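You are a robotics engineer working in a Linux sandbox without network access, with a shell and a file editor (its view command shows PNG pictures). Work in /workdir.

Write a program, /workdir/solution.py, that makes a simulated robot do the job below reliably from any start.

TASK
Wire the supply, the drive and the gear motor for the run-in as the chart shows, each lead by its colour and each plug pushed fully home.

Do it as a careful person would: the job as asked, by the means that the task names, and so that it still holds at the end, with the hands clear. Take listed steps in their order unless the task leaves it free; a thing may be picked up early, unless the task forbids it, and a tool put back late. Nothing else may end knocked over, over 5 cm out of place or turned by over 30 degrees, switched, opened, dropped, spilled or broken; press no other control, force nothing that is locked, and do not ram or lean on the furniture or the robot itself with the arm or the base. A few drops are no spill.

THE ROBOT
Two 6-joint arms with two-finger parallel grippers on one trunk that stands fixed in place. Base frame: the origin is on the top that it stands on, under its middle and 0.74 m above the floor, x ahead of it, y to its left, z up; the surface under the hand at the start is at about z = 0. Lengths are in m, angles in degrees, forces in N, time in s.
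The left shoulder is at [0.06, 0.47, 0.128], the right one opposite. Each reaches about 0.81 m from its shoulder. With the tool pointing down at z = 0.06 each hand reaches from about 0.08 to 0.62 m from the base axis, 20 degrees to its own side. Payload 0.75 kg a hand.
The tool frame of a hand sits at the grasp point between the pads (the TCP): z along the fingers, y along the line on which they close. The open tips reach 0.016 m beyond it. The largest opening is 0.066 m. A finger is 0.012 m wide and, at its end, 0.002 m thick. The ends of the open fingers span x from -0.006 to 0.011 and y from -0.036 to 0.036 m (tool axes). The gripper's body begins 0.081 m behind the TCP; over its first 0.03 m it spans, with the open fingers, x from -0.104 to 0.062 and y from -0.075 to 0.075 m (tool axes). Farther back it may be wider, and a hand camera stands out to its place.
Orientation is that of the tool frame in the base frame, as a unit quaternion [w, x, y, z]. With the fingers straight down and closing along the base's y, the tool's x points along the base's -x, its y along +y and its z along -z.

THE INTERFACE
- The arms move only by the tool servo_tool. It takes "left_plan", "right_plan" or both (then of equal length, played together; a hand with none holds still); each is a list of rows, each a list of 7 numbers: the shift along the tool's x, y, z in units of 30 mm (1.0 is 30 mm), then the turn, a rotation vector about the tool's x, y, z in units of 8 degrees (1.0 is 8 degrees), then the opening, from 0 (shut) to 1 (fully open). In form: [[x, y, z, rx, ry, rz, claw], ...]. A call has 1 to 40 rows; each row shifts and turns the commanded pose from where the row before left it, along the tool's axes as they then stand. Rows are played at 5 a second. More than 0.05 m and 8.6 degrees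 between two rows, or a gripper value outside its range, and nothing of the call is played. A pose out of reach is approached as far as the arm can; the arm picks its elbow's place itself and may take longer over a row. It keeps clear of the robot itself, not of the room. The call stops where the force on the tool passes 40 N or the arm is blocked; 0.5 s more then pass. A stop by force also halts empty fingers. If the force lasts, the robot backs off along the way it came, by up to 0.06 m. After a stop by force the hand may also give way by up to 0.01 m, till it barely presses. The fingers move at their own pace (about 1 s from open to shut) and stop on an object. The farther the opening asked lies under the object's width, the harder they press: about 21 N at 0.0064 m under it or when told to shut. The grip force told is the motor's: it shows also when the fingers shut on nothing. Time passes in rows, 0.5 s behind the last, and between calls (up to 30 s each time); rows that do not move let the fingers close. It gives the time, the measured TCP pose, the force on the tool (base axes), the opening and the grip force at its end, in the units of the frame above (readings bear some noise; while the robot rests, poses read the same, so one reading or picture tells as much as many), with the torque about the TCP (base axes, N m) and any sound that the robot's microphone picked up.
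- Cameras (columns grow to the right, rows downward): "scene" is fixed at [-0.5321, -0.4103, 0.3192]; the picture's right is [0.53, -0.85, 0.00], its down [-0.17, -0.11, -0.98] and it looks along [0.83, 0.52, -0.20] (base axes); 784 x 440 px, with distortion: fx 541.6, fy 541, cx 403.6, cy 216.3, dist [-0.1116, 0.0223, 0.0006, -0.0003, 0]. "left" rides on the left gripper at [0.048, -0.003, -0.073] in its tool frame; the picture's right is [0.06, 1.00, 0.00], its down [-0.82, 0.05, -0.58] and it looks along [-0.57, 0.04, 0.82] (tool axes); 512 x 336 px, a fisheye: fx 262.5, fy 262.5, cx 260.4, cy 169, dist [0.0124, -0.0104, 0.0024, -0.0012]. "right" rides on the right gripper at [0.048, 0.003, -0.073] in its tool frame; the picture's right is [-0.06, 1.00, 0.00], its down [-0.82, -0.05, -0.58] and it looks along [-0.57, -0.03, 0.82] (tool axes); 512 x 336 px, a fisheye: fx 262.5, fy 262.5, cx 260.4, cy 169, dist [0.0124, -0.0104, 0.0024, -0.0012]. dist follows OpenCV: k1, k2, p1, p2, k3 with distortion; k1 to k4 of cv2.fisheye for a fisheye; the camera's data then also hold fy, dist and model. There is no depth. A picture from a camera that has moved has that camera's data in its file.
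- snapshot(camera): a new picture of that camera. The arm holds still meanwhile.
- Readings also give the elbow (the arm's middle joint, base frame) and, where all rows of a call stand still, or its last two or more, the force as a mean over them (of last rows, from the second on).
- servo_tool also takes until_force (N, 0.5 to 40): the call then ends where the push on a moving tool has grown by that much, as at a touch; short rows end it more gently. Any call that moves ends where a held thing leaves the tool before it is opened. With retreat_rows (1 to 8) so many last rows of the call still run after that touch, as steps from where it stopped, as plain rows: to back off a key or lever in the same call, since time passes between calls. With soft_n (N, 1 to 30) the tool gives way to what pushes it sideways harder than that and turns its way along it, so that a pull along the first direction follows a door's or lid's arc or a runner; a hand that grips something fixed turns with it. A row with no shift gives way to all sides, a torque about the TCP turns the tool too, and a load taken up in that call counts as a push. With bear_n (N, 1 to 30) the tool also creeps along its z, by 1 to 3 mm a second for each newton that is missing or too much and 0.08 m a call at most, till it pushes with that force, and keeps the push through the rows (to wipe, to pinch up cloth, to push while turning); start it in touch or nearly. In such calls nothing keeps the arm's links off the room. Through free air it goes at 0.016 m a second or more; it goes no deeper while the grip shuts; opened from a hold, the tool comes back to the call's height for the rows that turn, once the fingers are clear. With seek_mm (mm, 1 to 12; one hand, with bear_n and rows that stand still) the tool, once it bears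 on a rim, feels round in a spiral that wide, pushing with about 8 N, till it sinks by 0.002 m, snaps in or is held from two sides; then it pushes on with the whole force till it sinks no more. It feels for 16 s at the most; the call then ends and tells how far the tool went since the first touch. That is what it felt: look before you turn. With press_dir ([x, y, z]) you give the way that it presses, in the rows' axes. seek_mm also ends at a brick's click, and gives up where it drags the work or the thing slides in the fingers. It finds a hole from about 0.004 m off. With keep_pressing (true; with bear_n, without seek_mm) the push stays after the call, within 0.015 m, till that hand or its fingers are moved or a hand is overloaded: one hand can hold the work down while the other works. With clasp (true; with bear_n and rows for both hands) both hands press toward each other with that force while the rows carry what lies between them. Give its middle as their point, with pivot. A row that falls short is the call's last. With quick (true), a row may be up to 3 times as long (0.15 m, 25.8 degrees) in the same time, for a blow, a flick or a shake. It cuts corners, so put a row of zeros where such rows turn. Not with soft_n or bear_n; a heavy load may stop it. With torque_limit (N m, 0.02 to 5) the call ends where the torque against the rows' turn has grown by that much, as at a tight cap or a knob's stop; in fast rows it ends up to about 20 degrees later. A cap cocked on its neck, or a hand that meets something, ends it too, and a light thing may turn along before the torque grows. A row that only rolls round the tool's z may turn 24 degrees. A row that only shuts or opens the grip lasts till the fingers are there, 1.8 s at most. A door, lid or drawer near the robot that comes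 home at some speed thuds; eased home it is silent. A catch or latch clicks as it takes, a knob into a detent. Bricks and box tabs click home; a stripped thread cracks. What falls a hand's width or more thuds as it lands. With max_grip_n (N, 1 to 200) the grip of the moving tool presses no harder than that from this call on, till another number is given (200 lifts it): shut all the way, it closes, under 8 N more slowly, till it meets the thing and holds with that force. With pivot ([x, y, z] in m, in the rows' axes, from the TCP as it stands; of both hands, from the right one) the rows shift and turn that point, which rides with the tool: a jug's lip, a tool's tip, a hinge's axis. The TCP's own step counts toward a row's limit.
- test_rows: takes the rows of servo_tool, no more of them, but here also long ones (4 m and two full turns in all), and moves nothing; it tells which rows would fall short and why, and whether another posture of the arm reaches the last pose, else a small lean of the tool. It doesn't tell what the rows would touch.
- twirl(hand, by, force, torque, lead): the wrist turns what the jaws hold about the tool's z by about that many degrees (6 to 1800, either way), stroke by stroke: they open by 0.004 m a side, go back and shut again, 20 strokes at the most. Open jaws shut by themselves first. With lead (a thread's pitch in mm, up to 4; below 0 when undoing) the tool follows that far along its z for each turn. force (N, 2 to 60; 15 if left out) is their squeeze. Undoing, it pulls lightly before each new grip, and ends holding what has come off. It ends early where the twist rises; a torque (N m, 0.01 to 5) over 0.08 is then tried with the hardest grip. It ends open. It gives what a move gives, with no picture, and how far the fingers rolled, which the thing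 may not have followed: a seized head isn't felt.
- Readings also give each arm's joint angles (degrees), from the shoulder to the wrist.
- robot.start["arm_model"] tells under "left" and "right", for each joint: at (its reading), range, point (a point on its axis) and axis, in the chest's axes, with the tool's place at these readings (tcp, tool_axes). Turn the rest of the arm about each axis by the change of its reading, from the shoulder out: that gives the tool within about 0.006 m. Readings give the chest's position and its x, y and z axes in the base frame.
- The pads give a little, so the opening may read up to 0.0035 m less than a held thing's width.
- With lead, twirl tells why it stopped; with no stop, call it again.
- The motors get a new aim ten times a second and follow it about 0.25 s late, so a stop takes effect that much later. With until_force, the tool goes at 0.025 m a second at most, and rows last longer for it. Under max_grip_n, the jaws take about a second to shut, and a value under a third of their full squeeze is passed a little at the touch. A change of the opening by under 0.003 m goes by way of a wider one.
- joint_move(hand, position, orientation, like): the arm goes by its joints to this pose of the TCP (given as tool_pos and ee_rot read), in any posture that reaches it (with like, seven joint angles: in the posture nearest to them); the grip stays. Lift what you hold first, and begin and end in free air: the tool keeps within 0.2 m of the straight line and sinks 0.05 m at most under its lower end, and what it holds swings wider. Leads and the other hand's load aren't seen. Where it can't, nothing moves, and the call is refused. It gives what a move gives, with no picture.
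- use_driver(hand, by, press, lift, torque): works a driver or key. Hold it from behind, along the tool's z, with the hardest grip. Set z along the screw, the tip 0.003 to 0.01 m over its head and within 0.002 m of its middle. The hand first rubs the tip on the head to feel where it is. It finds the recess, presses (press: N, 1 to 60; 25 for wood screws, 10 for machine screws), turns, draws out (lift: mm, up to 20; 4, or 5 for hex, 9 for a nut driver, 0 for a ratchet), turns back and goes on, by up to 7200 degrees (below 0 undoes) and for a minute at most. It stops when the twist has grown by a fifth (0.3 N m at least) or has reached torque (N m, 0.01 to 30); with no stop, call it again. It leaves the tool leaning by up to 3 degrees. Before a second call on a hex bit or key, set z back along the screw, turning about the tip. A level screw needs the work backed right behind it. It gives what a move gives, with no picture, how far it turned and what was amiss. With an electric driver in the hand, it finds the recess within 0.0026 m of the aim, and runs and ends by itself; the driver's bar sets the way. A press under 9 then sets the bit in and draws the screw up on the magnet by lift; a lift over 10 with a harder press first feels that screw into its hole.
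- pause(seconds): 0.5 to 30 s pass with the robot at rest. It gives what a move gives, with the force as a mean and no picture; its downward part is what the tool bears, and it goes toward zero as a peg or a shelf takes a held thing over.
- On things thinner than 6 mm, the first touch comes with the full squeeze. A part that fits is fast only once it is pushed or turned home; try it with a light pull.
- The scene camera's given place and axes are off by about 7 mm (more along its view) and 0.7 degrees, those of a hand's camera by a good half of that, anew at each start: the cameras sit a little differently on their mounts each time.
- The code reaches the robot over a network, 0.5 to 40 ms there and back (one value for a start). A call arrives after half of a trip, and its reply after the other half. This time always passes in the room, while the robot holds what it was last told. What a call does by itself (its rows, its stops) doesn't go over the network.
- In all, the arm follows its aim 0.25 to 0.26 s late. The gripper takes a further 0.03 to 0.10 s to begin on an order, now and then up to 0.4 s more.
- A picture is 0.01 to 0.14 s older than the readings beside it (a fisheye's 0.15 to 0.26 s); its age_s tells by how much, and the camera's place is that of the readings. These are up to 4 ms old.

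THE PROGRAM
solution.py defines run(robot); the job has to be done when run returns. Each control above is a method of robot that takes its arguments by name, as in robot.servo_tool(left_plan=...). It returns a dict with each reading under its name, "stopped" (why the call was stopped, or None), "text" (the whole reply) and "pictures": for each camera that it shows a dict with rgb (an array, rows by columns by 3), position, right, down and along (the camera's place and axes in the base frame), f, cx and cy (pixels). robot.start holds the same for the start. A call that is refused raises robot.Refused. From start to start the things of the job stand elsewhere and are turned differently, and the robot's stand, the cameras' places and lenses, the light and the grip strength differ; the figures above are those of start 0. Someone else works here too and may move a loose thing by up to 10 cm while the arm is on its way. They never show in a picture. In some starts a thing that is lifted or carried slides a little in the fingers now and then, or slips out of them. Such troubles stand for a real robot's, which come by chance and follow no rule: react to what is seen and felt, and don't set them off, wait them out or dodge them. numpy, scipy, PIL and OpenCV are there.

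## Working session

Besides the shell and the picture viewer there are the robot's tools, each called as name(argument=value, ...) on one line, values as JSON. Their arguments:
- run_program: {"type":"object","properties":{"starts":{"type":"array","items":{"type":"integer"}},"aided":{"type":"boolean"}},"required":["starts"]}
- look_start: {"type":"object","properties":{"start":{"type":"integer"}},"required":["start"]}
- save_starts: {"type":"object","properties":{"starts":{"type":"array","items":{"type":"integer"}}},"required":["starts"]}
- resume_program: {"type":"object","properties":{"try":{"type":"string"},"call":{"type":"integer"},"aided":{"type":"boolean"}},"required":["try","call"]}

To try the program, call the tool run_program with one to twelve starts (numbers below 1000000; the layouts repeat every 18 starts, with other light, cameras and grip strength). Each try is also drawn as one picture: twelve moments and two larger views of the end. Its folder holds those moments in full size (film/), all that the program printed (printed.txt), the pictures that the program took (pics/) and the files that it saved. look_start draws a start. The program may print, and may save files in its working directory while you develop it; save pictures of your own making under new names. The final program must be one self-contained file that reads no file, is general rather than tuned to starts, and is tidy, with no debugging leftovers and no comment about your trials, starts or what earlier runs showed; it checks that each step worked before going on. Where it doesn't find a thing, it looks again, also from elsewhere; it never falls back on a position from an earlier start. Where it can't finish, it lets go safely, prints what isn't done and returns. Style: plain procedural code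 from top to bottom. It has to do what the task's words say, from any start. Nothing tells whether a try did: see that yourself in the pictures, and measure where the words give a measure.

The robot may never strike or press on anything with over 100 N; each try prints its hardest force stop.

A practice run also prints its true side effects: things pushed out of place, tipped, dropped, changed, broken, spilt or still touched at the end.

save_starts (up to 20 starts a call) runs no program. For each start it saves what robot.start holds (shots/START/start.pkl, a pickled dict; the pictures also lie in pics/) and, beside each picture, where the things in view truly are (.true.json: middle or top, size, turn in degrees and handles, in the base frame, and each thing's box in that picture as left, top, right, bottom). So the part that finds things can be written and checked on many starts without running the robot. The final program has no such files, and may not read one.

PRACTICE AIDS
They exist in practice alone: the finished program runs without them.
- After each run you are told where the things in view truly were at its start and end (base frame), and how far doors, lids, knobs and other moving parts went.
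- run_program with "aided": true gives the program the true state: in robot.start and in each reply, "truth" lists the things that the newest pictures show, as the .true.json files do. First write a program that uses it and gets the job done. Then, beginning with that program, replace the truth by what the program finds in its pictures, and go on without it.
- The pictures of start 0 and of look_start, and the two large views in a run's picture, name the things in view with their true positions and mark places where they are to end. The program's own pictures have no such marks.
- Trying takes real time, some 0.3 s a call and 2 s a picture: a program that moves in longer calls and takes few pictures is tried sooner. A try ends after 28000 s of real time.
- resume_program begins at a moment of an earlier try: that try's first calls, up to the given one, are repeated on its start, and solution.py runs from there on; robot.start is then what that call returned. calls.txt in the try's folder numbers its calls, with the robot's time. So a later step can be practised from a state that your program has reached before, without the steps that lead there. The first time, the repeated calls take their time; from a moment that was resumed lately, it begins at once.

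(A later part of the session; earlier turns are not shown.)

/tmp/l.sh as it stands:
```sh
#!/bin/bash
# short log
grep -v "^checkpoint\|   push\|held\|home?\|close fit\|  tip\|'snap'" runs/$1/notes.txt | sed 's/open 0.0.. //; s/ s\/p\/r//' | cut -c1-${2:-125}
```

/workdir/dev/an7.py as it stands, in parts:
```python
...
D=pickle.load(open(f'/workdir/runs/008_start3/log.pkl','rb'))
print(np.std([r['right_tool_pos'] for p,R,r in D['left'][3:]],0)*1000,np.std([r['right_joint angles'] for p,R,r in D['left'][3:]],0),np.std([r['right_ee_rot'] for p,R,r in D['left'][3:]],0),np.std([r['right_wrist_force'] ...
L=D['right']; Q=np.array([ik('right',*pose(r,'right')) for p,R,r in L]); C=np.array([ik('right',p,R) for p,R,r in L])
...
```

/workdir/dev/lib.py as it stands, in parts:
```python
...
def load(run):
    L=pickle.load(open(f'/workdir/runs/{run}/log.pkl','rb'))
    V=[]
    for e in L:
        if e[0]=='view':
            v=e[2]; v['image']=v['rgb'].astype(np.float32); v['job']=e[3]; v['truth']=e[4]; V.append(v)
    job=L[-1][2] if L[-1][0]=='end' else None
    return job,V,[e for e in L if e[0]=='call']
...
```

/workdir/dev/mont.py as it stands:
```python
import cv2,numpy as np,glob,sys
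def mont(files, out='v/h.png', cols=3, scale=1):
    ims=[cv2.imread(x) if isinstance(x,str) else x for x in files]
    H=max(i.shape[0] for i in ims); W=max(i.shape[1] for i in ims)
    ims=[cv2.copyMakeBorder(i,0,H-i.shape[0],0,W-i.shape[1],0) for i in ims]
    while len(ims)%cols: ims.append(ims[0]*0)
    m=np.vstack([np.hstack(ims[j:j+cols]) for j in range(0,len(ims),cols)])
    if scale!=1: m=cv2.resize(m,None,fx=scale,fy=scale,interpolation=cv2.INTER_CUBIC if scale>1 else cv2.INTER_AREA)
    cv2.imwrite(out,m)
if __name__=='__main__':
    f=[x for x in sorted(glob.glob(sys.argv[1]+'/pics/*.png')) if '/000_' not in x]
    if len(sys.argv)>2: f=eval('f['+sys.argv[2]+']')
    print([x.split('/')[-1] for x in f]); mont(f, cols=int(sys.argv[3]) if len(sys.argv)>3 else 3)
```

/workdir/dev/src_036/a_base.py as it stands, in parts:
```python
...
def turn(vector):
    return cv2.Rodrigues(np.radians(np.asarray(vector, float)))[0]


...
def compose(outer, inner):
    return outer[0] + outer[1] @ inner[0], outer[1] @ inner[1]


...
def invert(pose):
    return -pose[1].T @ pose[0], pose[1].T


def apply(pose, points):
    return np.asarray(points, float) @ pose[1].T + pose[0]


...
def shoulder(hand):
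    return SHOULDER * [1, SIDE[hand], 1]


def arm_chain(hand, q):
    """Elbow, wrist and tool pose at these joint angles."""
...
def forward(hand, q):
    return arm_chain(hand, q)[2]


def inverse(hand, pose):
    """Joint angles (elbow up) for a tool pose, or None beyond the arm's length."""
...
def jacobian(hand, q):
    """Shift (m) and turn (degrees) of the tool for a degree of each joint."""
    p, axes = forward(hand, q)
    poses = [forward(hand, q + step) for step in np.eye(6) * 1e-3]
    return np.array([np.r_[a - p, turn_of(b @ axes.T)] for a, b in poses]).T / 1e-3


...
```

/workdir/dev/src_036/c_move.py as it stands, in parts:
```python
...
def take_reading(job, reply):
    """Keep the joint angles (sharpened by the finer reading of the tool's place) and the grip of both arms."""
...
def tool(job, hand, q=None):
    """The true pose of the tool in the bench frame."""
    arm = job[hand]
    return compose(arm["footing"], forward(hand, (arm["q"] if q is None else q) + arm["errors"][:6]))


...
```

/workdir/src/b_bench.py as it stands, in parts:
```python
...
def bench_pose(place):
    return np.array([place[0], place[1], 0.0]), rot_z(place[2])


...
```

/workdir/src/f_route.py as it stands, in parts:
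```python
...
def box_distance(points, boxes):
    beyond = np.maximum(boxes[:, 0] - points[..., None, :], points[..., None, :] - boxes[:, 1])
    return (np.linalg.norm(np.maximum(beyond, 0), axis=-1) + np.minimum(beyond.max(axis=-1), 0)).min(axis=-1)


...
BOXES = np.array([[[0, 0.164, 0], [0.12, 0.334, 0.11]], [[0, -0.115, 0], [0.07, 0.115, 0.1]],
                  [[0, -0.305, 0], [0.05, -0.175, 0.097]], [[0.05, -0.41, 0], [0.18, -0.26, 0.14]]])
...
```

```bash
cd /workdir; sh /tmp/l.sh 037_start11 135
```

```text
[0] bench [   0.4171    0.0077 -180.0255] chart 24 V
[42] learnt [True, True] [31, 30]
[42] == LEAD black 0 [0, 0, 0, 0] {'red': 8.1, 'black': 3.5, 'orange': 3.6, 'green': 8.8}
[42] GRIP right black None body [-0.052  0.156] 93 0 10 -10 cost 1.2
[51] shut 0.0 0.014 [-0.2  0.5  0.7]
[52] lay down at [-0.0622  0.4511  0.0197] [ 91.7538   9.8466 -10.1511] towing
[58] == LEAD orange 0 [0, 1, 0, 0] {'red': 7.7, 'black': 5.5, 'orange': 3.6, 'green': 8.8}
[58] GRIP left orange None body [-0.135 -0.178] -99 180 25 10 cost 3.1
[66] shut 0.0 0.0145 [0.1 0.5 0.9]
[67] lay down at [-0.0277 -0.4517  0.0206] [85.3707 24.5948 11.0097] towing
[73] == LEAD orange 0 [0, 1, 1, 0] {'red': 7.7, 'black': 5.5, 'orange': 5.2, 'green': 5.4}
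[75] survey left -0.11 0.21 0 [([-0.075, -0.165], 90, 0, 0.98)]
[77] survey left -0.11 0.06 0 [([-0.075, -0.165], 90, 0, 0.98)]
[77] GRIP left orange None body [-0.075 -0.165] 90 142 10 0 cost 4.1
[84] shut 0.0 0.014 [1.5 2.7 6.6]
[85] lay down at [-0.0909 -0.298   0.0184] [-90.  10.   0.] 
[90] == LEAD black 0 [0, 1, 2, 0] {'red': 8.1, 'black': 3.5, 'orange': 5.9, 'green': 5.5}
[93] survey right -0.11 0.21 0 [([-0.06, 0.155], -106, 0, 1.0), ([-0.066, 0.455], 67, 0, 1.0)]
[93] GRIP right black - body [-0.06   0.155] -106 0 19 18 cost 4.2
[100] shut 0.0 0.0148 [ 0.1 -0.9  1.2]
[101] pull [-0.0589  0.1551] to [-0.07   0.029  0.09 ] -78 end [-0.0661  0.4553] -> [-0.0695  0.3679] 85
[125] == LEAD black 1 [0, 0, 2, 0] {'red': 7.7, 'black': -4.0, 'orange': 5.9, 'green': 5.2}
[127] survey right -0.11 0.21 0 [([-0.081, 0.318], 79, 0, 1.0)]
[127] GRIP right black 0 V body [-0.081  0.318] 79 0 14 0 cost 0.4
[135] shut 0.0 0.014 [ 0.2 -0.2 -0.7]
[157] == LEAD green 2 [0, 0, 2, 0] {'red': 7.7, 'orange': 5.9, 'green': 5.2}
[157] GRIP left green None body [-0.067 -0.276] -76 0 10 10 cost 1.4
[160] not there [([-0.195, -0.044], 116, 0, 0.79)]
[160] == LEAD orange 2 [0, 0, 2, 1] {'red': 7.7, 'orange': 4.1, 'green': 4.5}
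[163] survey left -0.11 0.21 0 [([-0.048, -0.453], -118, 0, 1.0), ([-0.084, -0.305], 82, 0, 0.93)]
[163] GRIP left orange MOTOR body [-0.084 -0.305] 82 0 5 0 cost 2.9
[170] shut 0.0 0.0146 [ 4.  -0.5  0.5]
[263] == LEAD orange 3 [0, 0, 0, 1] {'red': 7.7, 'orange': -4.1, 'green': 4.8}
[265] survey left -0.11 0.21 0 [([-0.097, -0.212], -94, 0, 1.0)]
[265] GRIP left orange motor POWER body [-0.097 -0.212] -94 16 25 -18 cost 3.6
[273] shut 0.0 0.015 [-0.7  0.1  2.1]
[300] == LEAD green 4 [0, 0, 0, 1] {'red': 7.7, 'green': 5.0}
[300] no grip for green
[300] == LEAD red 4 [0, 0, 0, 2] {'red': 7.7, 'green': 8.7}
[300] GRIP right red None body [-0.132  0.243] 78 0 10 0 cost 0.9
[309] shut 0.0 0.0136 [-1.3  1.5 -1.6]
[310] lay down at [-0.06    0.5411  0.0184] [90. 10.  0.] towing
[316] == LEAD green 4 [1, 0, 0, 2] {'red': 11.7, 'green': 8.7}
[319] survey left -0.11 0.21 0 [([-0.173, 0.182], 116, 0, 1.0), ([-0.048, -0.046], -149, 0, 0.97)]
[319] no grip for green
[319] == LEAD green 4 [1, 0, 0, 3] {'red': 11.7, 'green': 9.4}
[321] survey left -0.11 0.21 0 [([-0.173, 0.183], 116, 0, 1.0), ([-0.048, -0.046], -149, 0, 0.94)]
[321] no grip for green
[321] == LEAD green 4 [1, 0, 0, 4] {'red': 11.7, 'green': 10.1}
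[323] survey left -0.11 0.21 0 [([-0.173, 0.182], 115, 0, 1.0), ([-0.048, -0.046], -148, 0, 0.97)]
[323] no grip for green
[323] == LEAD green 4 [1, 0, 0, 5] {'red': 11.7, 'green': 10.8}
[325] survey left -0.11 0.21 0 [([-0.048, -0.046], -148, 0, 0.97), ([-0.173, 0.182], 116, 0, 0.95)]
[325] no grip for green
[325] == LEAD green 4 [1, 0, 0, 6] {'red': 11.7, 'green': 11.5}
[327] survey left -0.11 0.21 0 [([-0.048, -0.046], -149, 0, 0.97), ([-0.173, 0.183], 115, 0, 0.95)]
[327] no grip for green
[327] == LEAD red 4 [1, 0, 0, 7] {'red': 11.7, 'green': 12.2}
[330] survey right -0.11 0.21 0 [([-0.121, 0.247], -134, 0, 0.98)]
[332] survey right -0.14 0.25 -20 [([-0.12, 0.247], -134, 0, 1.0)]
[332] GRIP right red + body [-0.12   0.247] -134 0 19 0 cost 1.6
[339] shut 0.0 0.014 [ 0.8 -0.7 -1.3]
[340] pull [-0.1197  0.2475] to [-0.1    0.061  0.09 ] -78 end [0.1268 0.5018] -> [0.0155 0.3587] 56
[363] == LEAD red 5 [0, 0, 0, 7] {'red': -4.5, 'green': 8.2}
[365] survey right -0.08 0.33 0 [([-0.082, 0.367], 79, 0, 1.0)]
[365] GRIP right red 24 V body [-0.082  0.367] 79 0 19 0 cost 0.1
[373] shut 0.0 0.0137 [ 0.6  0.7 -0.6]
[398] == LEAD green 6 [0, 0, 0, 7] {'green': 8.3}
[401] survey left -0.11 0.21 0 [([-0.173, 0.183], 115, 0, 1.0), ([-0.047, -0.046], -149, 0, 0.9)]
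[401] no grip for green
[401] == LEAD green 6 [0, 0, 0, 8] {'green': 12.9}
[403] survey left -0.11 0.21 0 [([-0.173, 0.182], 115, 0, 1.0), ([-0.048, -0.046], -149, 0, 0.94)]
[403] no grip for green
[403] == LEAD green 6 [0, 0, 0, 9] {'green': 13.6}
[405] survey left -0.11 0.21 0 [([-0.173, 0.183], 115, 0, 1.0), ([-0.048, -0.046], -149, 0, 0.94)]
[405] no grip for green
[405] == LEAD green 6 [0, 0, 0, 10] {'green': 14.3}
[407] survey left -0.11 0.21 0 [([-0.173, 0.184], 116, 0, 0.95), ([-0.048, -0.046], -149, 0, 0.9)]
[407] no grip for green
[407] == LEAD green 6 [0, 0, 0, 11] {'green': 15.0}
[409] survey left -0.11 0.21 0 [([-0.172, 0.182], 116, 0, 0.94), ([-0.048, -0.046], -150, 0, 0.94)]
[409] no grip for green
[409] == LEAD green 6 [0, 0, 0, 12] {'green': 15.7}
[411] survey left -0.11 0.21 0 [([-0.173, 0.182], 116, 0, 1.0), ([-0.047, -0.047], -150, 0, 0.9)]
[411] no grip for green
[411] == LEAD green 6 [0, 0, 0, 13] {'green': 16.4}
[413] survey left -0.11 0.21 0 [([-0.048, -0.047], -149, 0, 0.97), ([-0.173, 0.183], 115, 0, 0.95)]
[413] no grip for green
   !! call 418 stopped in row 4 (right hand): the arm was blocked (upper arm on something outside); the commanded pose is now the measu
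   !! call 419 stopped in row 3 (right hand): the arm was blocked (upper arm on something outside); the commanded pose is now the measu
   !! call 420 stopped in row 2 (right hand): the arm was blocked (upper arm on something outside); the commanded pose is now the measu
   !! call 421 stopped in row 3 (right hand): the arm was blocked (upper arm on something outside); the commanded pose is now the measu
   !! call 422 stopped in row 3 (right hand): the arm was blocked (upper arm on something outside); the commanded pose is now the measu
   !! call 423 stopped in row 3 (right hand): the arm was blocked (upper arm on something outside); the commanded pose is now the measu
```

View /workdir/runs/037_start11/film.png

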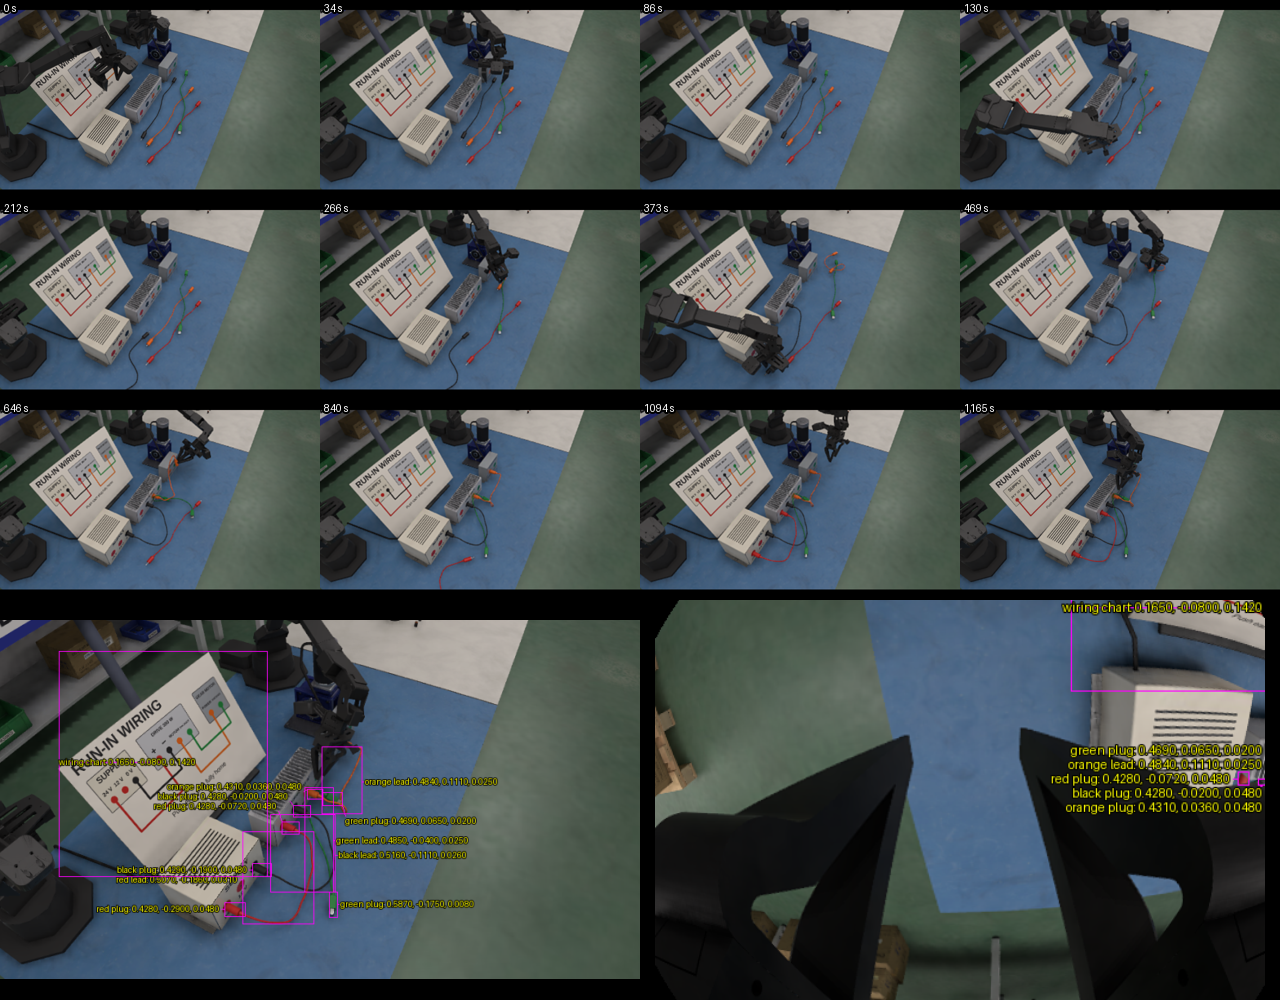

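```bash
cd /workdir; export OMP_NUM_THREADS=1; grep -v "close fit\|checkpoint" runs/037_start11/notes.txt | sed -n '/^\[170\]/,/^\[263\]/p' | awk '/held/{h=$0; next} /tip/{print h} {print}' | cut -c1-105 | head -90; cat > /tmp/b4.py <<'E'
import sys; sys.path.insert(0,'/workdir/dev')
from lib import *
job,V,C=load('037_start11')
for c in C:
    if 414<=c[1]<=429:
        h='right' if 'right_plan' in c[3] else 'left'
        take_reading(job,c[4]); q=job[h]['q']
        e,w,p=arm_chain(h,q+job[h]['errors'][:6]); f=job[h]['footing']
        e,w,s=apply(f,[e,w,shoulder(h)])
        pts=np.linspace(s,e,40); b=box_distance(pts,BOXES)
        ch=apply(invert(bench_pose(job['bench'])),[0.165,-0.08,0.142])
        print(c[1],h,q.round(0),'elbow',e,'box %.3f'%b.min(),pts[b.argmin()],'tool',tool(job,h)[0],(c[4]['stopped'] or '')[20:75])
print('chart',ch)
E
python3 /tmp/b4.py
```

```text
[170] shut 0.0 0.0146 [ 4.  -0.5  0.5]
[174]    held 0.98 [ 20.5   0.1 -12.3] [0.1 4.8 0. ]
[174]    tip [-15.7  -0.5   0.1] off [ 0.5 -0.4 -0.6]
[178]    push 1 [-0.1  0.4 -0.1] [ 7.2 -6.4 -1.8] [0. 0. 0.]
[179]    push 4 [2.5 0.3 0.1] [ 11.3 -11.1  -2.5] [0. 0. 0.]
[180]    push 8 [3.8 0.5 0. ] [ 13.1 -12.   -2.6] [ 0.  -0.1 -0.1]
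[181]    push 11 [ 4.9 -0.3  0.8] [ 15.8 -11.9  -2.8] [ 0.  -0.2 -0.1]
[182]    push 15 [ 5.2 -0.6  0.9] [ 15.4 -11.4  -3.3] [ 0.   0.4 -0.8]
[183]    push 18 [ 5.7 -0.5  1.5] [ 20.6 -13.1  -3.2] [ 0.   1.5 -1.7]
[184]    push 22 [ 5.7 -0.7  1.6] [ 28.1 -18.7  -3.3] [ 0.   2.4 -3.2]
[185]    held 0.52 [ 20.4   0.2 -10.2] [-0.3 -7.3  0.1]
[185]    tip [ 5.5 -0.3  1.2] off [-0.1 -0.6 -0. ]
[187]    held 0.91 [ 19.6   0.  -12.6] [-0.3  5.  -0. ]
[187]    tip [-18.9   1.4  -0.4] off [-0.  -0.4 -0.3]
[194]    push 0 [-0.1 -0.2  0.2] [10.  -7.5 -1.5] [0. 0. 0.]
[195]    push 3 [ 2.2 -0.1  0.1] [10.1 -9.2 -1.3] [0. 0. 0.]
[196]    push 7 [ 3.7 -0.3  0.3] [12.7 -9.3 -2.3] [0. 0. 0.]
[197]    push 10 [ 4.  -1.3  1.7] [ 14.3 -10.8  -1. ] [ 0.   0.6 -0.2]
[198]    push 14 [ 4.2 -1.5  2. ] [16.7 -8.7 -0.8] [ 0.   1.8 -1.5]
[199]    push 17 [ 4.6 -1.5  2.1] [12.6 -4.4 -1.8] [ 0.   3.4 -3.1]
[200]    push 21 [ 4.6 -1.   0.1] [7.2 1.9 4.3] [ 0.   5.1 -5. ]
[201]    push 24 [ 4.7 -1.1 -0.1] [20.8 -9.3 -5.9] [ 0.   6.6 -5.4]
[202]    push 28 [ 4.6 -1.2  0.1] [ 31.3 -13.4  -3.4] [ 0.  8. -6.]
[203]    held 0.5 [20.5  0.8 -9.9] [ 1.6 -6.2 -0.4]
[203]    tip [ 5.2 -0.   0.6] off [-0.  -0.8 -0.2]
[205]    held 0.88 [ 19.9   0.2 -12.9] [0.2 5.1 0. ]
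[205]    tip [-18.8   0.4  -0.2] off [-0.3 -0.6 -0.2]
[212]    push 0 [ 1.5 -0.2  0. ] [ 9.8 -7.4 -1.8] [0. 0. 0.]
[213]    push 4 [ 3.4 -0.3 -0.4] [11.1 -9.  -2.3] [0. 0. 0.]
[214]    push 7 [ 4.6 -0.4 -0.4] [ 12.7 -10.9  -3.3] [0.  0.4 0.3]
[215]    push 11 [ 4.9 -0.6 -0.1] [ 17.2 -12.5  -3.8] [0.  0.8 0.5]
[216]    push 14 [ 5.5 -1.5  0.3] [ 17.  -11.6  -3.8] [0.  1.7 0.4]
[217]    push 18 [ 6.  -1.8  1. ] [ 17.6 -10.3  -3.3] [0.  3.2 0. ]
[218]    push 21 [ 6.  -1.8  1.1] [ 20.4 -11.2  -3.6] [ 0.  5. -1.]
[219]    push 25 [ 5.9 -1.8  1.1] [22.2 -9.7 -4.2] [ 0.   6.9 -2.2]
[220]    push 28 [ 5.9 -1.8  1.2] [ 31.4 -14.2  -0.2] [ 0.   8.7 -3.7]
[221]    held 0.44 [ 21.1   0.1 -12.2] [-0.  -4.1  0. ]
[221]    tip [ 5.9 -1.3  2.8] off [-0.1 -0.7 -0.3]
[223]    held 0.9 [ 18.9   0.4 -15.4] [ 0.6 14.5  0. ]
[223]    tip [-19.2   3.3  -3.2] off [-0.1 -0.4 -0.2]
[230]    push 1 [ 1.2 -0.4  0.3] [ 3.6 -2.9 -2.2] [0. 0. 0.]
[231]    push 4 [3.2 0.5 0.8] [13.  -9.9 -2.3] [0. 0. 0.]
[232]    push 8 [4.5 0.4 0.9] [ 15.7 -12.2  -2. ] [ 0.  -0.2 -0.6]
[233]    push 11 [5.6 0.2 0.8] [ 14.8 -11.9  -3.8] [ 0.  -0.4 -1.3]
[234]    push 15 [6.1 0.1 1.2] [ 19.4 -15.2  -3. ] [ 0.  -0.1 -2. ]
[235]    push 18 [ 6.6 -0.6  1.3] [ 22.2 -15.5  -2.4] [ 0.   0.4 -3.1]
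[236]    held 0.36 [ 19.9  -0.4 -14.1] [-0.3  8.6  0. ]
[236]    tip [ 6.6 -1.3  0.3] off [ 0.  -0.4 -0.7]
[238]    held 0.7 [ 19.7   0.4 -17.3] [ 0.5 14.9 -0.1]
[238]    tip [-17.    5.2  15.2] off [-0.1 -0.2 -0.4]
[245]    push 0 [ 0.3 -0.3 -0.3] [11.8 -9.1 -1.5] [0. 0. 0.]
[246]    push 4 [ 2.3 -0.9 -0.3] [ 9.2 -6.3 -1.9] [0. 0. 0.]
[247]    push 7 [ 3.8 -0.9 -0.2] [ 8.8 -6.4 -4.9] [0. 0. 0.]
[248]    push 11 [ 4.5 -0.9 -0.5] [ 16.4 -11.6  -2.2] [ 0.   0.7 -0. ]
[249]    push 14 [ 6.  -1.  -0.4] [ 18.9 -13.2  -4.6] [0.  1.7 0.1]
[250]    push 18 [ 6.1 -1.1 -0.4] [ 20.  -11.1  -5.3] [0.  2.9 0.2]
[251]    push 21 [ 6.8 -1.4  0. ] [ 22.3 -12.   -4.1] [0.  4.3 0.2]
[252]    push 25 [ 7.  -1.4  0.1] [19.5 -9.7 -5.7] [ 0.   6.  -0.1]
[253]    push 28 [ 7.2 -1.6  0.2] [ 26.4 -11.9  -3.7] [ 0.   7.9 -0.6]
[254]    push 32 [ 7.4 -1.6  0.3] [22.9 -6.7 -4.4] [ 0.   9.9 -1.3]
[255]    push 35 [ 7.4 -1.5  0.3] [27.8 -9.2 -2.8] [ 0.  12.1 -2.1]
[256]    push 39 [ 7.4 -1.2  0.3] [21.3  0.5  7.7] [ 0.  14.5 -3. ]
   !! call 257 None [('heard', 'snap')]
[257]    push 42 [10.9  0.3 -2. ] [18.4  1.8  3.5] [ 0.  16.7 -3.9]
[258]    push 44 [11.3  0.7 -2.7] [24.7 -5.3 -7.6] [ 0.  16.7 -3.9]
[263]    home? MOTOR 1.0 1.0 [0.  0.1 0. ] [ 0.2  0.1 -0.5]
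414 left [  20.   36.   66.   23.   99. -164.] elbow [ 0.146 -0.389  0.335] box 0.119 [ 0.256 -0.427  0.23 ] tool [-0.041 -0.231  0.103] 
416 left [  38.   36.   67.   28.   71. -152.] elbow [ 0.179 -0.33   0.337] box 0.129 [ 0.276 -0.402  0.225] tool [-0.023 -0.058  0.099] 
418 right [  8. -27. 101.  -2. 104.  -6.] elbow [0.432 0.49  0.421] box 0.269 [0.347 0.477 0.128] tool [0.146 0.462 0.307] ght hand): the arm was blocked (upper arm on something 
419 right [  8. -27. 101.  -2. 104.  -6.] elbow [0.432 0.49  0.421] box 0.269 [0.347 0.477 0.128] tool [0.144 0.463 0.306] ght hand): the arm was blocked (upper arm on something 
420 right [ 10. -26. 101.  -6. 105.  -3.] elbow [0.425 0.492 0.423] box 0.269 [0.347 0.477 0.128] tool [0.142 0.469 0.304] ght hand): the arm was blocked (upper arm on something 
421 right [ 10. -27. 101.  -2. 102.  -8.] elbow [0.427 0.493 0.422] box 0.269 [0.347 0.477 0.128] tool [0.137 0.455 0.303] ght hand): the arm was blocked (upper arm on something 
422 right [ 11. -26. 101.  -3. 102.  -9.] elbow [0.424 0.492 0.423] box 0.269 [0.347 0.477 0.128] tool [0.133 0.455 0.3  ] ght hand): the arm was blocked (upper arm on something 
423 right [ 14. -26. 102.  -3.  99. -11.] elbow [0.422 0.497 0.423] box 0.269 [0.347 0.477 0.128] tool [0.127 0.443 0.297] ght hand): the arm was blocked (upper arm on something 
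424 right [  21.   39.   59.   31.   97. -166.] elbow [0.13  0.388 0.324] box 0.189 [0.213 0.422 0.249] tool [-0.056  0.216  0.111] 
425 right [  22.   35.   66.   31.   94. -167.] elbow [0.142 0.39  0.338] box 0.199 [0.226 0.426 0.252] tool [-0.04   0.216  0.108] 
427 right [  19.   33.   68.   13.  101. -162.] elbow [0.146 0.401 0.346] box 0.207 [0.234 0.434 0.251] tool [-0.04   0.296  0.108] 
429 right [ -0. -27.  98.   0. 109.   0.] elbow [0.431 0.478 0.422] box 0.269 [0.347 0.477 0.128] tool [0.156 0.484 0.32 ] 
chart [0.247 0.086 0.142]
```

```bash
cd /workdir; export OMP_NUM_THREADS=1; cat > /tmp/b5.py <<'E'
import sys; sys.path.insert(0,'/workdir/dev')
from lib import *
job,V,C=load('037_start11')
for c in C:
    if c[1] in (418,420,424):
        print(c[1],len(c[3]['right_plan']),np.array(c[3]['right_plan'])[:5].round(2).tolist()); print(c[4]['text'][:900].replace('\n',' | ')); print()
for c in C:
    if 'right_plan' in c[3] and 395<c[1]<430: print(c[1],len(c[3]['right_plan']),c[4]['right_joint angles'],c[4]['right_wrist_force'],c[4]['right_elbow'])
E
python3 /tmp/b5.py; python3 - <<'E'
import pickle
st=pickle.load(open('/workdir/shots/11/start.pkl','rb')); print(st['pictures']['scene']['position'])
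E
grep -l "blocked" runs/03[0-5]*/notes.txt runs/02[4-9]*/notes.txt; grep -h "blocked" runs/03[0-5]*/notes.txt runs/02[4-9]*/notes.txt | cut -c1-120 | head -20
```

```text
418 33 [[-0.23, 0.44, 0.35, 0.11, -0.02, -0.88, 0.52], [-0.25, 0.43, 0.24, 0.11, -0.14, -0.83, 0.52], [-0.29, 0.4, 0.24, 0.1, -0.16, -0.83, 0.52], [-0.33, 0.36, 0.24, 0.09, -0.18, -0.83, 0.52], [-0.36, 0.32, 0.24, 0.08, -0.2, -0.82, 0.52]]
time: 1135.6 | left_tool_pos: [0.4361, 0.0675, 0.0927] | left_ee_rot: [0.225, 0.971, -0.019, -0.082] | left_wrist_force: [-2.0, 0.7, -0.8] | left_ft_torque: [-0.14, -0.2, 0.06] | left_opening: 0.0337 | left_grasp_force: 0.0 | left_joint angles: [37.6, 36.1, 0.0, 66.6, 28.2, 71.2, -152.5] | left_elbow: [0.2386, 0.3315, 0.336] | right_tool_pos: [0.2682, -0.4466, 0.3082] | right_ee_rot: [0.019, -0.115, 0.993, -0.014] | right_wrist_force: [-1.0, -0.4, -0.9] | right_ft_torque: [-0.05, 0.02, -0.03] | right_opening: 0.0337 | right_grasp_force: 0.0 | right_joint angles: [8.0, -27.5, 0.0, 100.8, -1.7, 104.5, -5.8] | right_elbow: [-0.0278, -0.4823, 0.4219] | right joints allow a turn about the tool's z of: [180.0, -170.0] | the right upper arm leant on something, up to 48 N | chest position: [-0.0, 0.0002, 0.128] | chest axes: [[1.0, 0.0001, -0.0001], [-0.0001, 1.0, 0.0], [0.0001, 0.0, 1.0]] | hardest press of base, trunk or arm so far: 4

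420 35 [[-0.3, 0.46, 0.14, 0.1, -0.16, -0.85, 0.52], [-0.33, 0.37, 0.16, 0.09, -0.18, -0.83, 0.52], [-0.37, 0.32, 0.17, 0.08, -0.2, -0.82, 0.52], [-0.4, 0.28, 0.17, 0.07, -0.22, -0.81, 0.52], [-0.43, 0.23, 0.18, 0.06, -0.24, -0.81, 0.52]]
time: 1138.4 | left_tool_pos: [0.436, 0.0675, 0.0928] | left_ee_rot: [0.225, 0.97, -0.02, -0.083] | left_wrist_force: [-1.4, 0.5, -0.5] | left_ft_torque: [-0.13, -0.15, 0.09] | left_opening: 0.0337 | left_grasp_force: 0.0 | left_joint angles: [37.6, 36.1, 0.0, 66.5, 28.2, 71.3, -152.5] | left_elbow: [0.2386, 0.3315, 0.336] | right_tool_pos: [0.272, -0.4531, 0.3039] | right_ee_rot: [0.009, -0.101, 0.994, -0.048] | right_wrist_force: [-4.2, -2.8, -4.8] | right_ft_torque: [0.09, -0.2, 0.05] | right_opening: 0.0337 | right_grasp_force: 0.1 | right_joint angles: [9.8, -26.4, 0.0, 101.0, -5.8, 104.7, -3.3] | right_elbow: [-0.0188, -0.483, 0.421] | right joints allow a turn about the tool's z of: [180.0, -160.0] | the right upper arm leant on something, up to 50 N | chest position: [-0.0, 0.0002, 0.128] | chest axes: [[1.0, 0.0, 0.0], [0.0, 1.0, 0.0], [0.0, 0.0, 1.0]] | hardest press of base, trunk or arm so far: 68 N | stops so far: 3 | s

424 40 [[-0.63, -0.22, -0.05, 0.01, -0.07, -0.0, 0.52], [-0.58, -0.27, 0.06, 0.01, -0.01, 0.01, 0.52], [-0.58, -0.27, 0.06, 0.01, -0.01, 0.0, 0.52], [-0.57, -0.27, 0.06, 0.01, -0.01, 0.0, 0.52], [-0.57, -0.26, 0.06, 0.01, -0.01, 0.0, 0.52]]
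time: 1152.0 | left_tool_pos: [0.4358, 0.0675, 0.0929] | left_ee_rot: [0.225, 0.971, -0.02, -0.083] | left_wrist_force: [-1.2, 0.2, -0.2] | left_ft_torque: [-0.02, -0.06, 0.05] | left_opening: 0.0337 | left_grasp_force: 0.0 | left_joint angles: [37.6, 36.1, 0.0, 66.5, 28.2, 71.4, -152.5] | left_elbow: [0.2386, 0.3315, 0.336] | right_tool_pos: [0.473, -0.2031, 0.1165] | right_ee_rot: [-0.214, 0.953, 0.059, -0.205] | right_wrist_force: [10.7, 3.8, -0.6] | right_ft_torque: [0.04, 0.15, 0.04] | right_opening: 0.0337 | right_grasp_force: 0.0 | right_joint angles: [21.0, 38.9, 0.0, 59.5, 30.8, 97.4, -166.3] | right_elbow: [0.28, -0.3858, 0.3262] | right joints allow a turn about the tool's z of: [340.0, 0.0] | the right upper arm leant on something, up to 4 N | chest position: [-0.0, 0.0002, 0.128] | chest axes: [[1.0, 0.0, 0.0], [0.0, 1.0, 0.0], [0.0, 0.0, 1.0]] | hardest press of base, trunk or arm so far: 68 N | stops so far: 6

396 40 [19.1, 33.1, 0.0, 68.8, 13.3, 100.6, -163.1] [8.9, 2.7, -0.3] [0.2613, -0.3981, 0.3448]
397 2 [19.1, 33.1, 0.0, 68.8, 13.3, 100.6, -163.3] [4.9, 2.1, -1.9] [0.2613, -0.3981, 0.3448]
399 35 [-0.6, -27.0, 0.0, 98.2, 0.2, 109.1, -0.7] [0.4, 0.4, -3.1] [-0.0254, -0.4706, 0.4207]
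418 33 [8.0, -27.5, 0.0, 100.8, -1.7, 104.5, -5.8] [-1.0, -0.4, -0.9] [-0.0278, -0.4823, 0.4219]
419 31 [8.0, -27.5, 0.0, 101.0, -2.0, 103.8, -6.4] [-0.7, -1.3, -1.2] [-0.0278, -0.4823, 0.4219]
420 35 [9.8, -26.4, 0.0, 101.0, -5.8, 104.7, -3.3] [-4.2, -2.8, -4.8] [-0.0188, -0.483, 0.421]
421 36 [10.3, -26.7, 0.0, 101.1, -2.5, 102.3, -8.0] [0.0, 0.0, -2.7] [-0.0205, -0.4846, 0.4246]
422 31 [10.5, -26.0, 0.0, 101.2, -2.8, 101.5, -8.9] [2.5, 0.6, 1.2] [-0.0184, -0.4841, 0.419]
423 31 [13.9, -26.0, 0.0, 102.0, -3.5, 99.2, -10.6] [-0.9, 0.4, -1.7] [-0.0145, -0.4881, 0.4261]
424 40 [21.0, 38.9, 0.0, 59.5, 30.8, 97.4, -166.3] [10.7, 3.8, -0.6] [0.28, -0.3858, 0.3262]
425 4 [21.6, 35.4, 0.0, 66.1, 30.9, 94.2, -167.0] [9.9, 4.5, 0.8] [0.2638, -0.3884, 0.3386]
427 8 [19.5, 33.3, 0.0, 67.7, 13.4, 101.0, -162.4] [8.0, 2.9, -1.2] [0.2624, -0.3992, 0.3459]
429 35 [-0.1, -27.2, 0.0, 98.1, 0.2, 108.9, 0.1] [0.4, 0.4, -3.6] [-0.0225, -0.4722, 0.4209]
[ 0.7564 -0.5267  0.8303]grep: runs/02[4-9]*/notes.txt: No such file or directory
grep: runs/02[4-9]*/notes.txt: No such file or directory
```

```bash
cd /workdir; export OMP_NUM_THREADS=1; cat > /tmp/b6.py <<'E'
import sys,pickle,glob,re
for f in sorted(glob.glob('/workdir/runs/0[2-9]*/log.pkl')):
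    if len(sys.argv)>1 and not any(a in f for a in sys.argv[1:]): continue
    L=pickle.load(open(f,'rb')); out=[]
    for e in L:
        if e[0]=='call':
            m=re.findall(r'the ([a-z ]+) (?:leant|struck|rammed)[^\n]*?([0-9]+) N',e[4]['text'])
            if m:
                h='left' if 'left' in m[0][0] else 'right'
                out.append('%d %s %sN q1 %d'%(e[1],m[0][0],m[0][1],e[4][h+'_joint angles'][1]))
    hp=[re.findall(r'hardest press[^\n]*',e[4]['text']) for e in L if e[0]=='call']
    print(f.split('/')[3],([x for x in hp if x] or [['']])[-1][0][-8:],len(out),out[:14])
E
python3 /tmp/b6.py | cut -c1-520; python3 - <<'E'
import pickle
L=pickle.load(open('/workdir/runs/037_start11/log.pkl','rb'))
print([list(e[4].keys()) for e in L if e[0]=='call' and e[1]==418][0])
E
```

```text
020_start0  0 []
021_start0  0 []
021_start1  0 []
021_start3  0 []
021_start5  0 []
022_start1  0 []
022_start15  0 []
022_start2  0 []
022_start4  0 []
023_start0  0 []
024_start6  0 []
024_start7  0 []
024_start8  0 []
024_start9  0 []
025_start10  0 []
025_start12  0 []
025_start13  0 []
025_start14  0 []
025_start16  0 []
025_start17  0 []
026_start12  0 []
027_start12  0 []
028_start12  0 []
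029_start10  0 []
029_start12  0 []
029_start13  0 []
029_start14  0 []
029_start17  0 []
030_start14  0 []
031_start14  0 []
032_start14  0 []
033_start14  0 []
034_start14  0 []
035_start10  0 []
035_start12  0 []
035_start13  0 []
035_start14  0 []
035_start17  0 []
036_start11 ar: 44 N 17 ['118 left forearm 6N q1 49', '120 left forearm 12N q1 48', '129 left forearm 9N q1 49', '131 left forearm 13N q1 48', '140 left forearm 13N q1 49', '142 left forearm 17N q1 47', '150 left forearm 26N q1 49', '151 left forearm 29N q1 28', '432 right upper arm 6N q1 -27', '1067 left forearm 31N q1 53', '1069 left forearm 44N q1 52', '1070 left forearm 27N q1 54', '1072 left upper arm 42N q1 54', '1073 left upper arm 15N q1 50']
037_start11 ar: 68 N 10 ['158 right upper arm 8N q1 -27', '237 left forearm 20N q1 49', '239 left forearm 23N q1 49', '418 right upper arm 48N q1 -27', '419 right upper arm 69N q1 -27', '420 right upper arm 50N q1 -26', '421 right upper arm 50N q1 -26', '422 right upper arm 45N q1 -26', '423 right upper arm 29N q1 -26', '424 right upper arm 4N q1 38']
['stopped', 'text', 'time', 'left_tool_pos', 'left_ee_rot', 'left_wrist_force', 'left_ft_torque', 'left_opening', 'left_grasp_force', 'left_joint angles', 'left_elbow', 'right_tool_pos', 'right_ee_rot', 'right_wrist_force', 'right_ft_torque', 'right_opening', 'right_grasp_force', 'right_joint angles', 'right_elbow', "right joints allow a turn about the tool's z of", 'the right upper arm leant on something, up to 48 N', 'chest position', 'chest axes', 'hardest press of base, trunk or arm so far', 'stops so far', 'stopped in row 4 (right hand)']
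```

```bash
cd /workdir; export OMP_NUM_THREADS=1; cat > /tmp/k1.py <<'E'
import sys; sys.path.insert(0,'/workdir/dev')
from lib import *
import re
X=[];Y=[];R=[]
for run in ('035_start10','035_start12','037_start11'):
    job,V,C=load(run)
    pushes={int(m) for m in re.findall(r'\[(\d+)\]    push',open('runs/%s/notes.txt'%run).read())}
    prev=None
    for c in C:
        if c[1] not in pushes: prev=None; continue
        h='left' if 'left_plan' in c[3] else 'right'
        take_reading(job,c[4]); q=job[h]['q'].copy(); J=jacobian(h,q)
        F=np.array(c[4][h+'_wrist_force']); T=np.array(c[4][h+'_ft_torque'])
        tau=-(J[:3].T@F*180/np.pi+J[3:].T@T)
        if prev is not None:
            pose=prev[2]
            for r in c[3][h+'_plan']: pose=compose(pose,(np.array(r[:3])*0.03,turn(np.array(r[3:6])*8)))
            aim=inverse(h,pose)
            if aim is not None: X.append((aim-q)-(prev[3]-prev[0])); Y.append(tau-prev[1])
            prev=(prev[0],prev[1],pose,prev[3])
        else:
            prev=(q,tau,forward(h,q),q); R.append((run,c[1],h,q,job[h]['footing'][1]))
X=np.array(X);Y=np.array(Y)
K=[]
for j in range(6):
    k=X[:,j]@Y[:,j]/(X[:,j]@X[:,j]); K.append(k); print(j,'K %.3f Nm/deg'%k,'sd x %.2f'%X[:,j].std(),'resid %.2f'%(Y[:,j]-k*X[:,j]).std(),'sd y %.2f'%Y[:,j].std())
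K=np.array(K)
for run,n,h,q,f in R[::3]:
    J=jacobian(h,q); e=f[0]
    dq=(J[:3].T@e*180/np.pi*10)/np.abs(K)
    print(run,n,h,'10 N: dq',dq.round(2),'shift mm',(f@J[:3]@dq*1000).round(1),'turn',(f@J[3:]@dq).round(1))
E
python3 /tmp/k1.py
```

```text
0 K 2.645 Nm/deg sd x 0.95 resid 0.61 sd y 2.58
1 K 1.322 Nm/deg sd x 0.58 resid 0.83 sd y 1.10
2 K 4.920 Nm/deg sd x 0.34 resid 1.14 sd y 2.04
3 K 1.236 Nm/deg sd x 0.67 resid 0.27 sd y 0.85
4 K 2.364 Nm/deg sd x 0.54 resid 0.73 sd y 1.47
5 K 0.176 Nm/deg sd x 0.42 resid 0.06 sd y 0.09
035_start10 56 left 10 N: dq [-0.87 -0.17 -0.26 -1.14 -0.04  0.  ] shift mm [6.9 0.6 3. ] turn [-0.1 -1.   0.2]
035_start10 144 left 10 N: dq [-1.89 -0.08 -0.09 -1.44 -0.04  0.  ] shift mm [21.   4.6  2.9] turn [ 0.  -1.4  1.5]
035_start10 341 right 10 N: dq [-0.55 -0.19 -0.27 -1.07  0.01  0.  ] shift mm [4.6 0.4 3.1] turn [ 0.1 -1.   0.1]
035_start10 398 right 10 N: dq [-0.77 -0.23 -0.34 -1.12 -0.21  0.  ] shift mm [6.7 0.2 3.3] turn [ 0.3 -1.1 -0.1]
035_start10 466 right 10 N: dq [-1.46 -0.11 -0.15 -1.25  0.    0.  ] shift mm [13.4 -2.8  2.7] turn [ 0.  -1.1 -0.8]
035_start10 516 right 10 N: dq [-1.46 -0.05 -0.06 -1.14  0.19  0.  ] shift mm [12.8 -2.8  2.3] turn [-0.1 -1.  -0.9]
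035_start10 577 right 10 N: dq [-1.46 -0.08 -0.11 -1.26  0.06  0.  ] shift mm [13.5 -2.6  2.4] turn [-0.  -1.1 -0.8]
035_start12 112 left 10 N: dq [-0.89 -0.16 -0.24 -1.13 -0.03  0.  ] shift mm [7.  0.6 2.8] turn [-0.1 -1.   0.2]
035_start12 213 right 10 N: dq [-1.47 -0.09 -0.14 -1.26  0.04  0.  ] shift mm [13.5 -3.2  2.8] turn [-0.  -1.1 -0.8]
037_start11 111 right 10 N: dq [1.68 0.34 0.37 0.29 0.79 0.  ] shift mm [17.3 -9.8 -4.6] turn [ 0.3 -1.3  2.2]
037_start11 194 left 10 N: dq [1.6  0.46 0.42 0.65 0.75 0.  ] shift mm [17.   9.6 -6.4] turn [-0.4 -1.6 -1.7]
037_start11 245 left 10 N: dq [1.6  0.48 0.38 0.68 0.73 0.  ] shift mm [16.8 10.  -5.6] turn [-0.3 -1.6 -1.8]
037_start11 383 right 10 N: dq [ 0.67  0.5   0.62 -0.48  0.77  0.  ] shift mm [ 8.9 -3.  -5.7] turn [ 0.3 -1.7  1.4]
```

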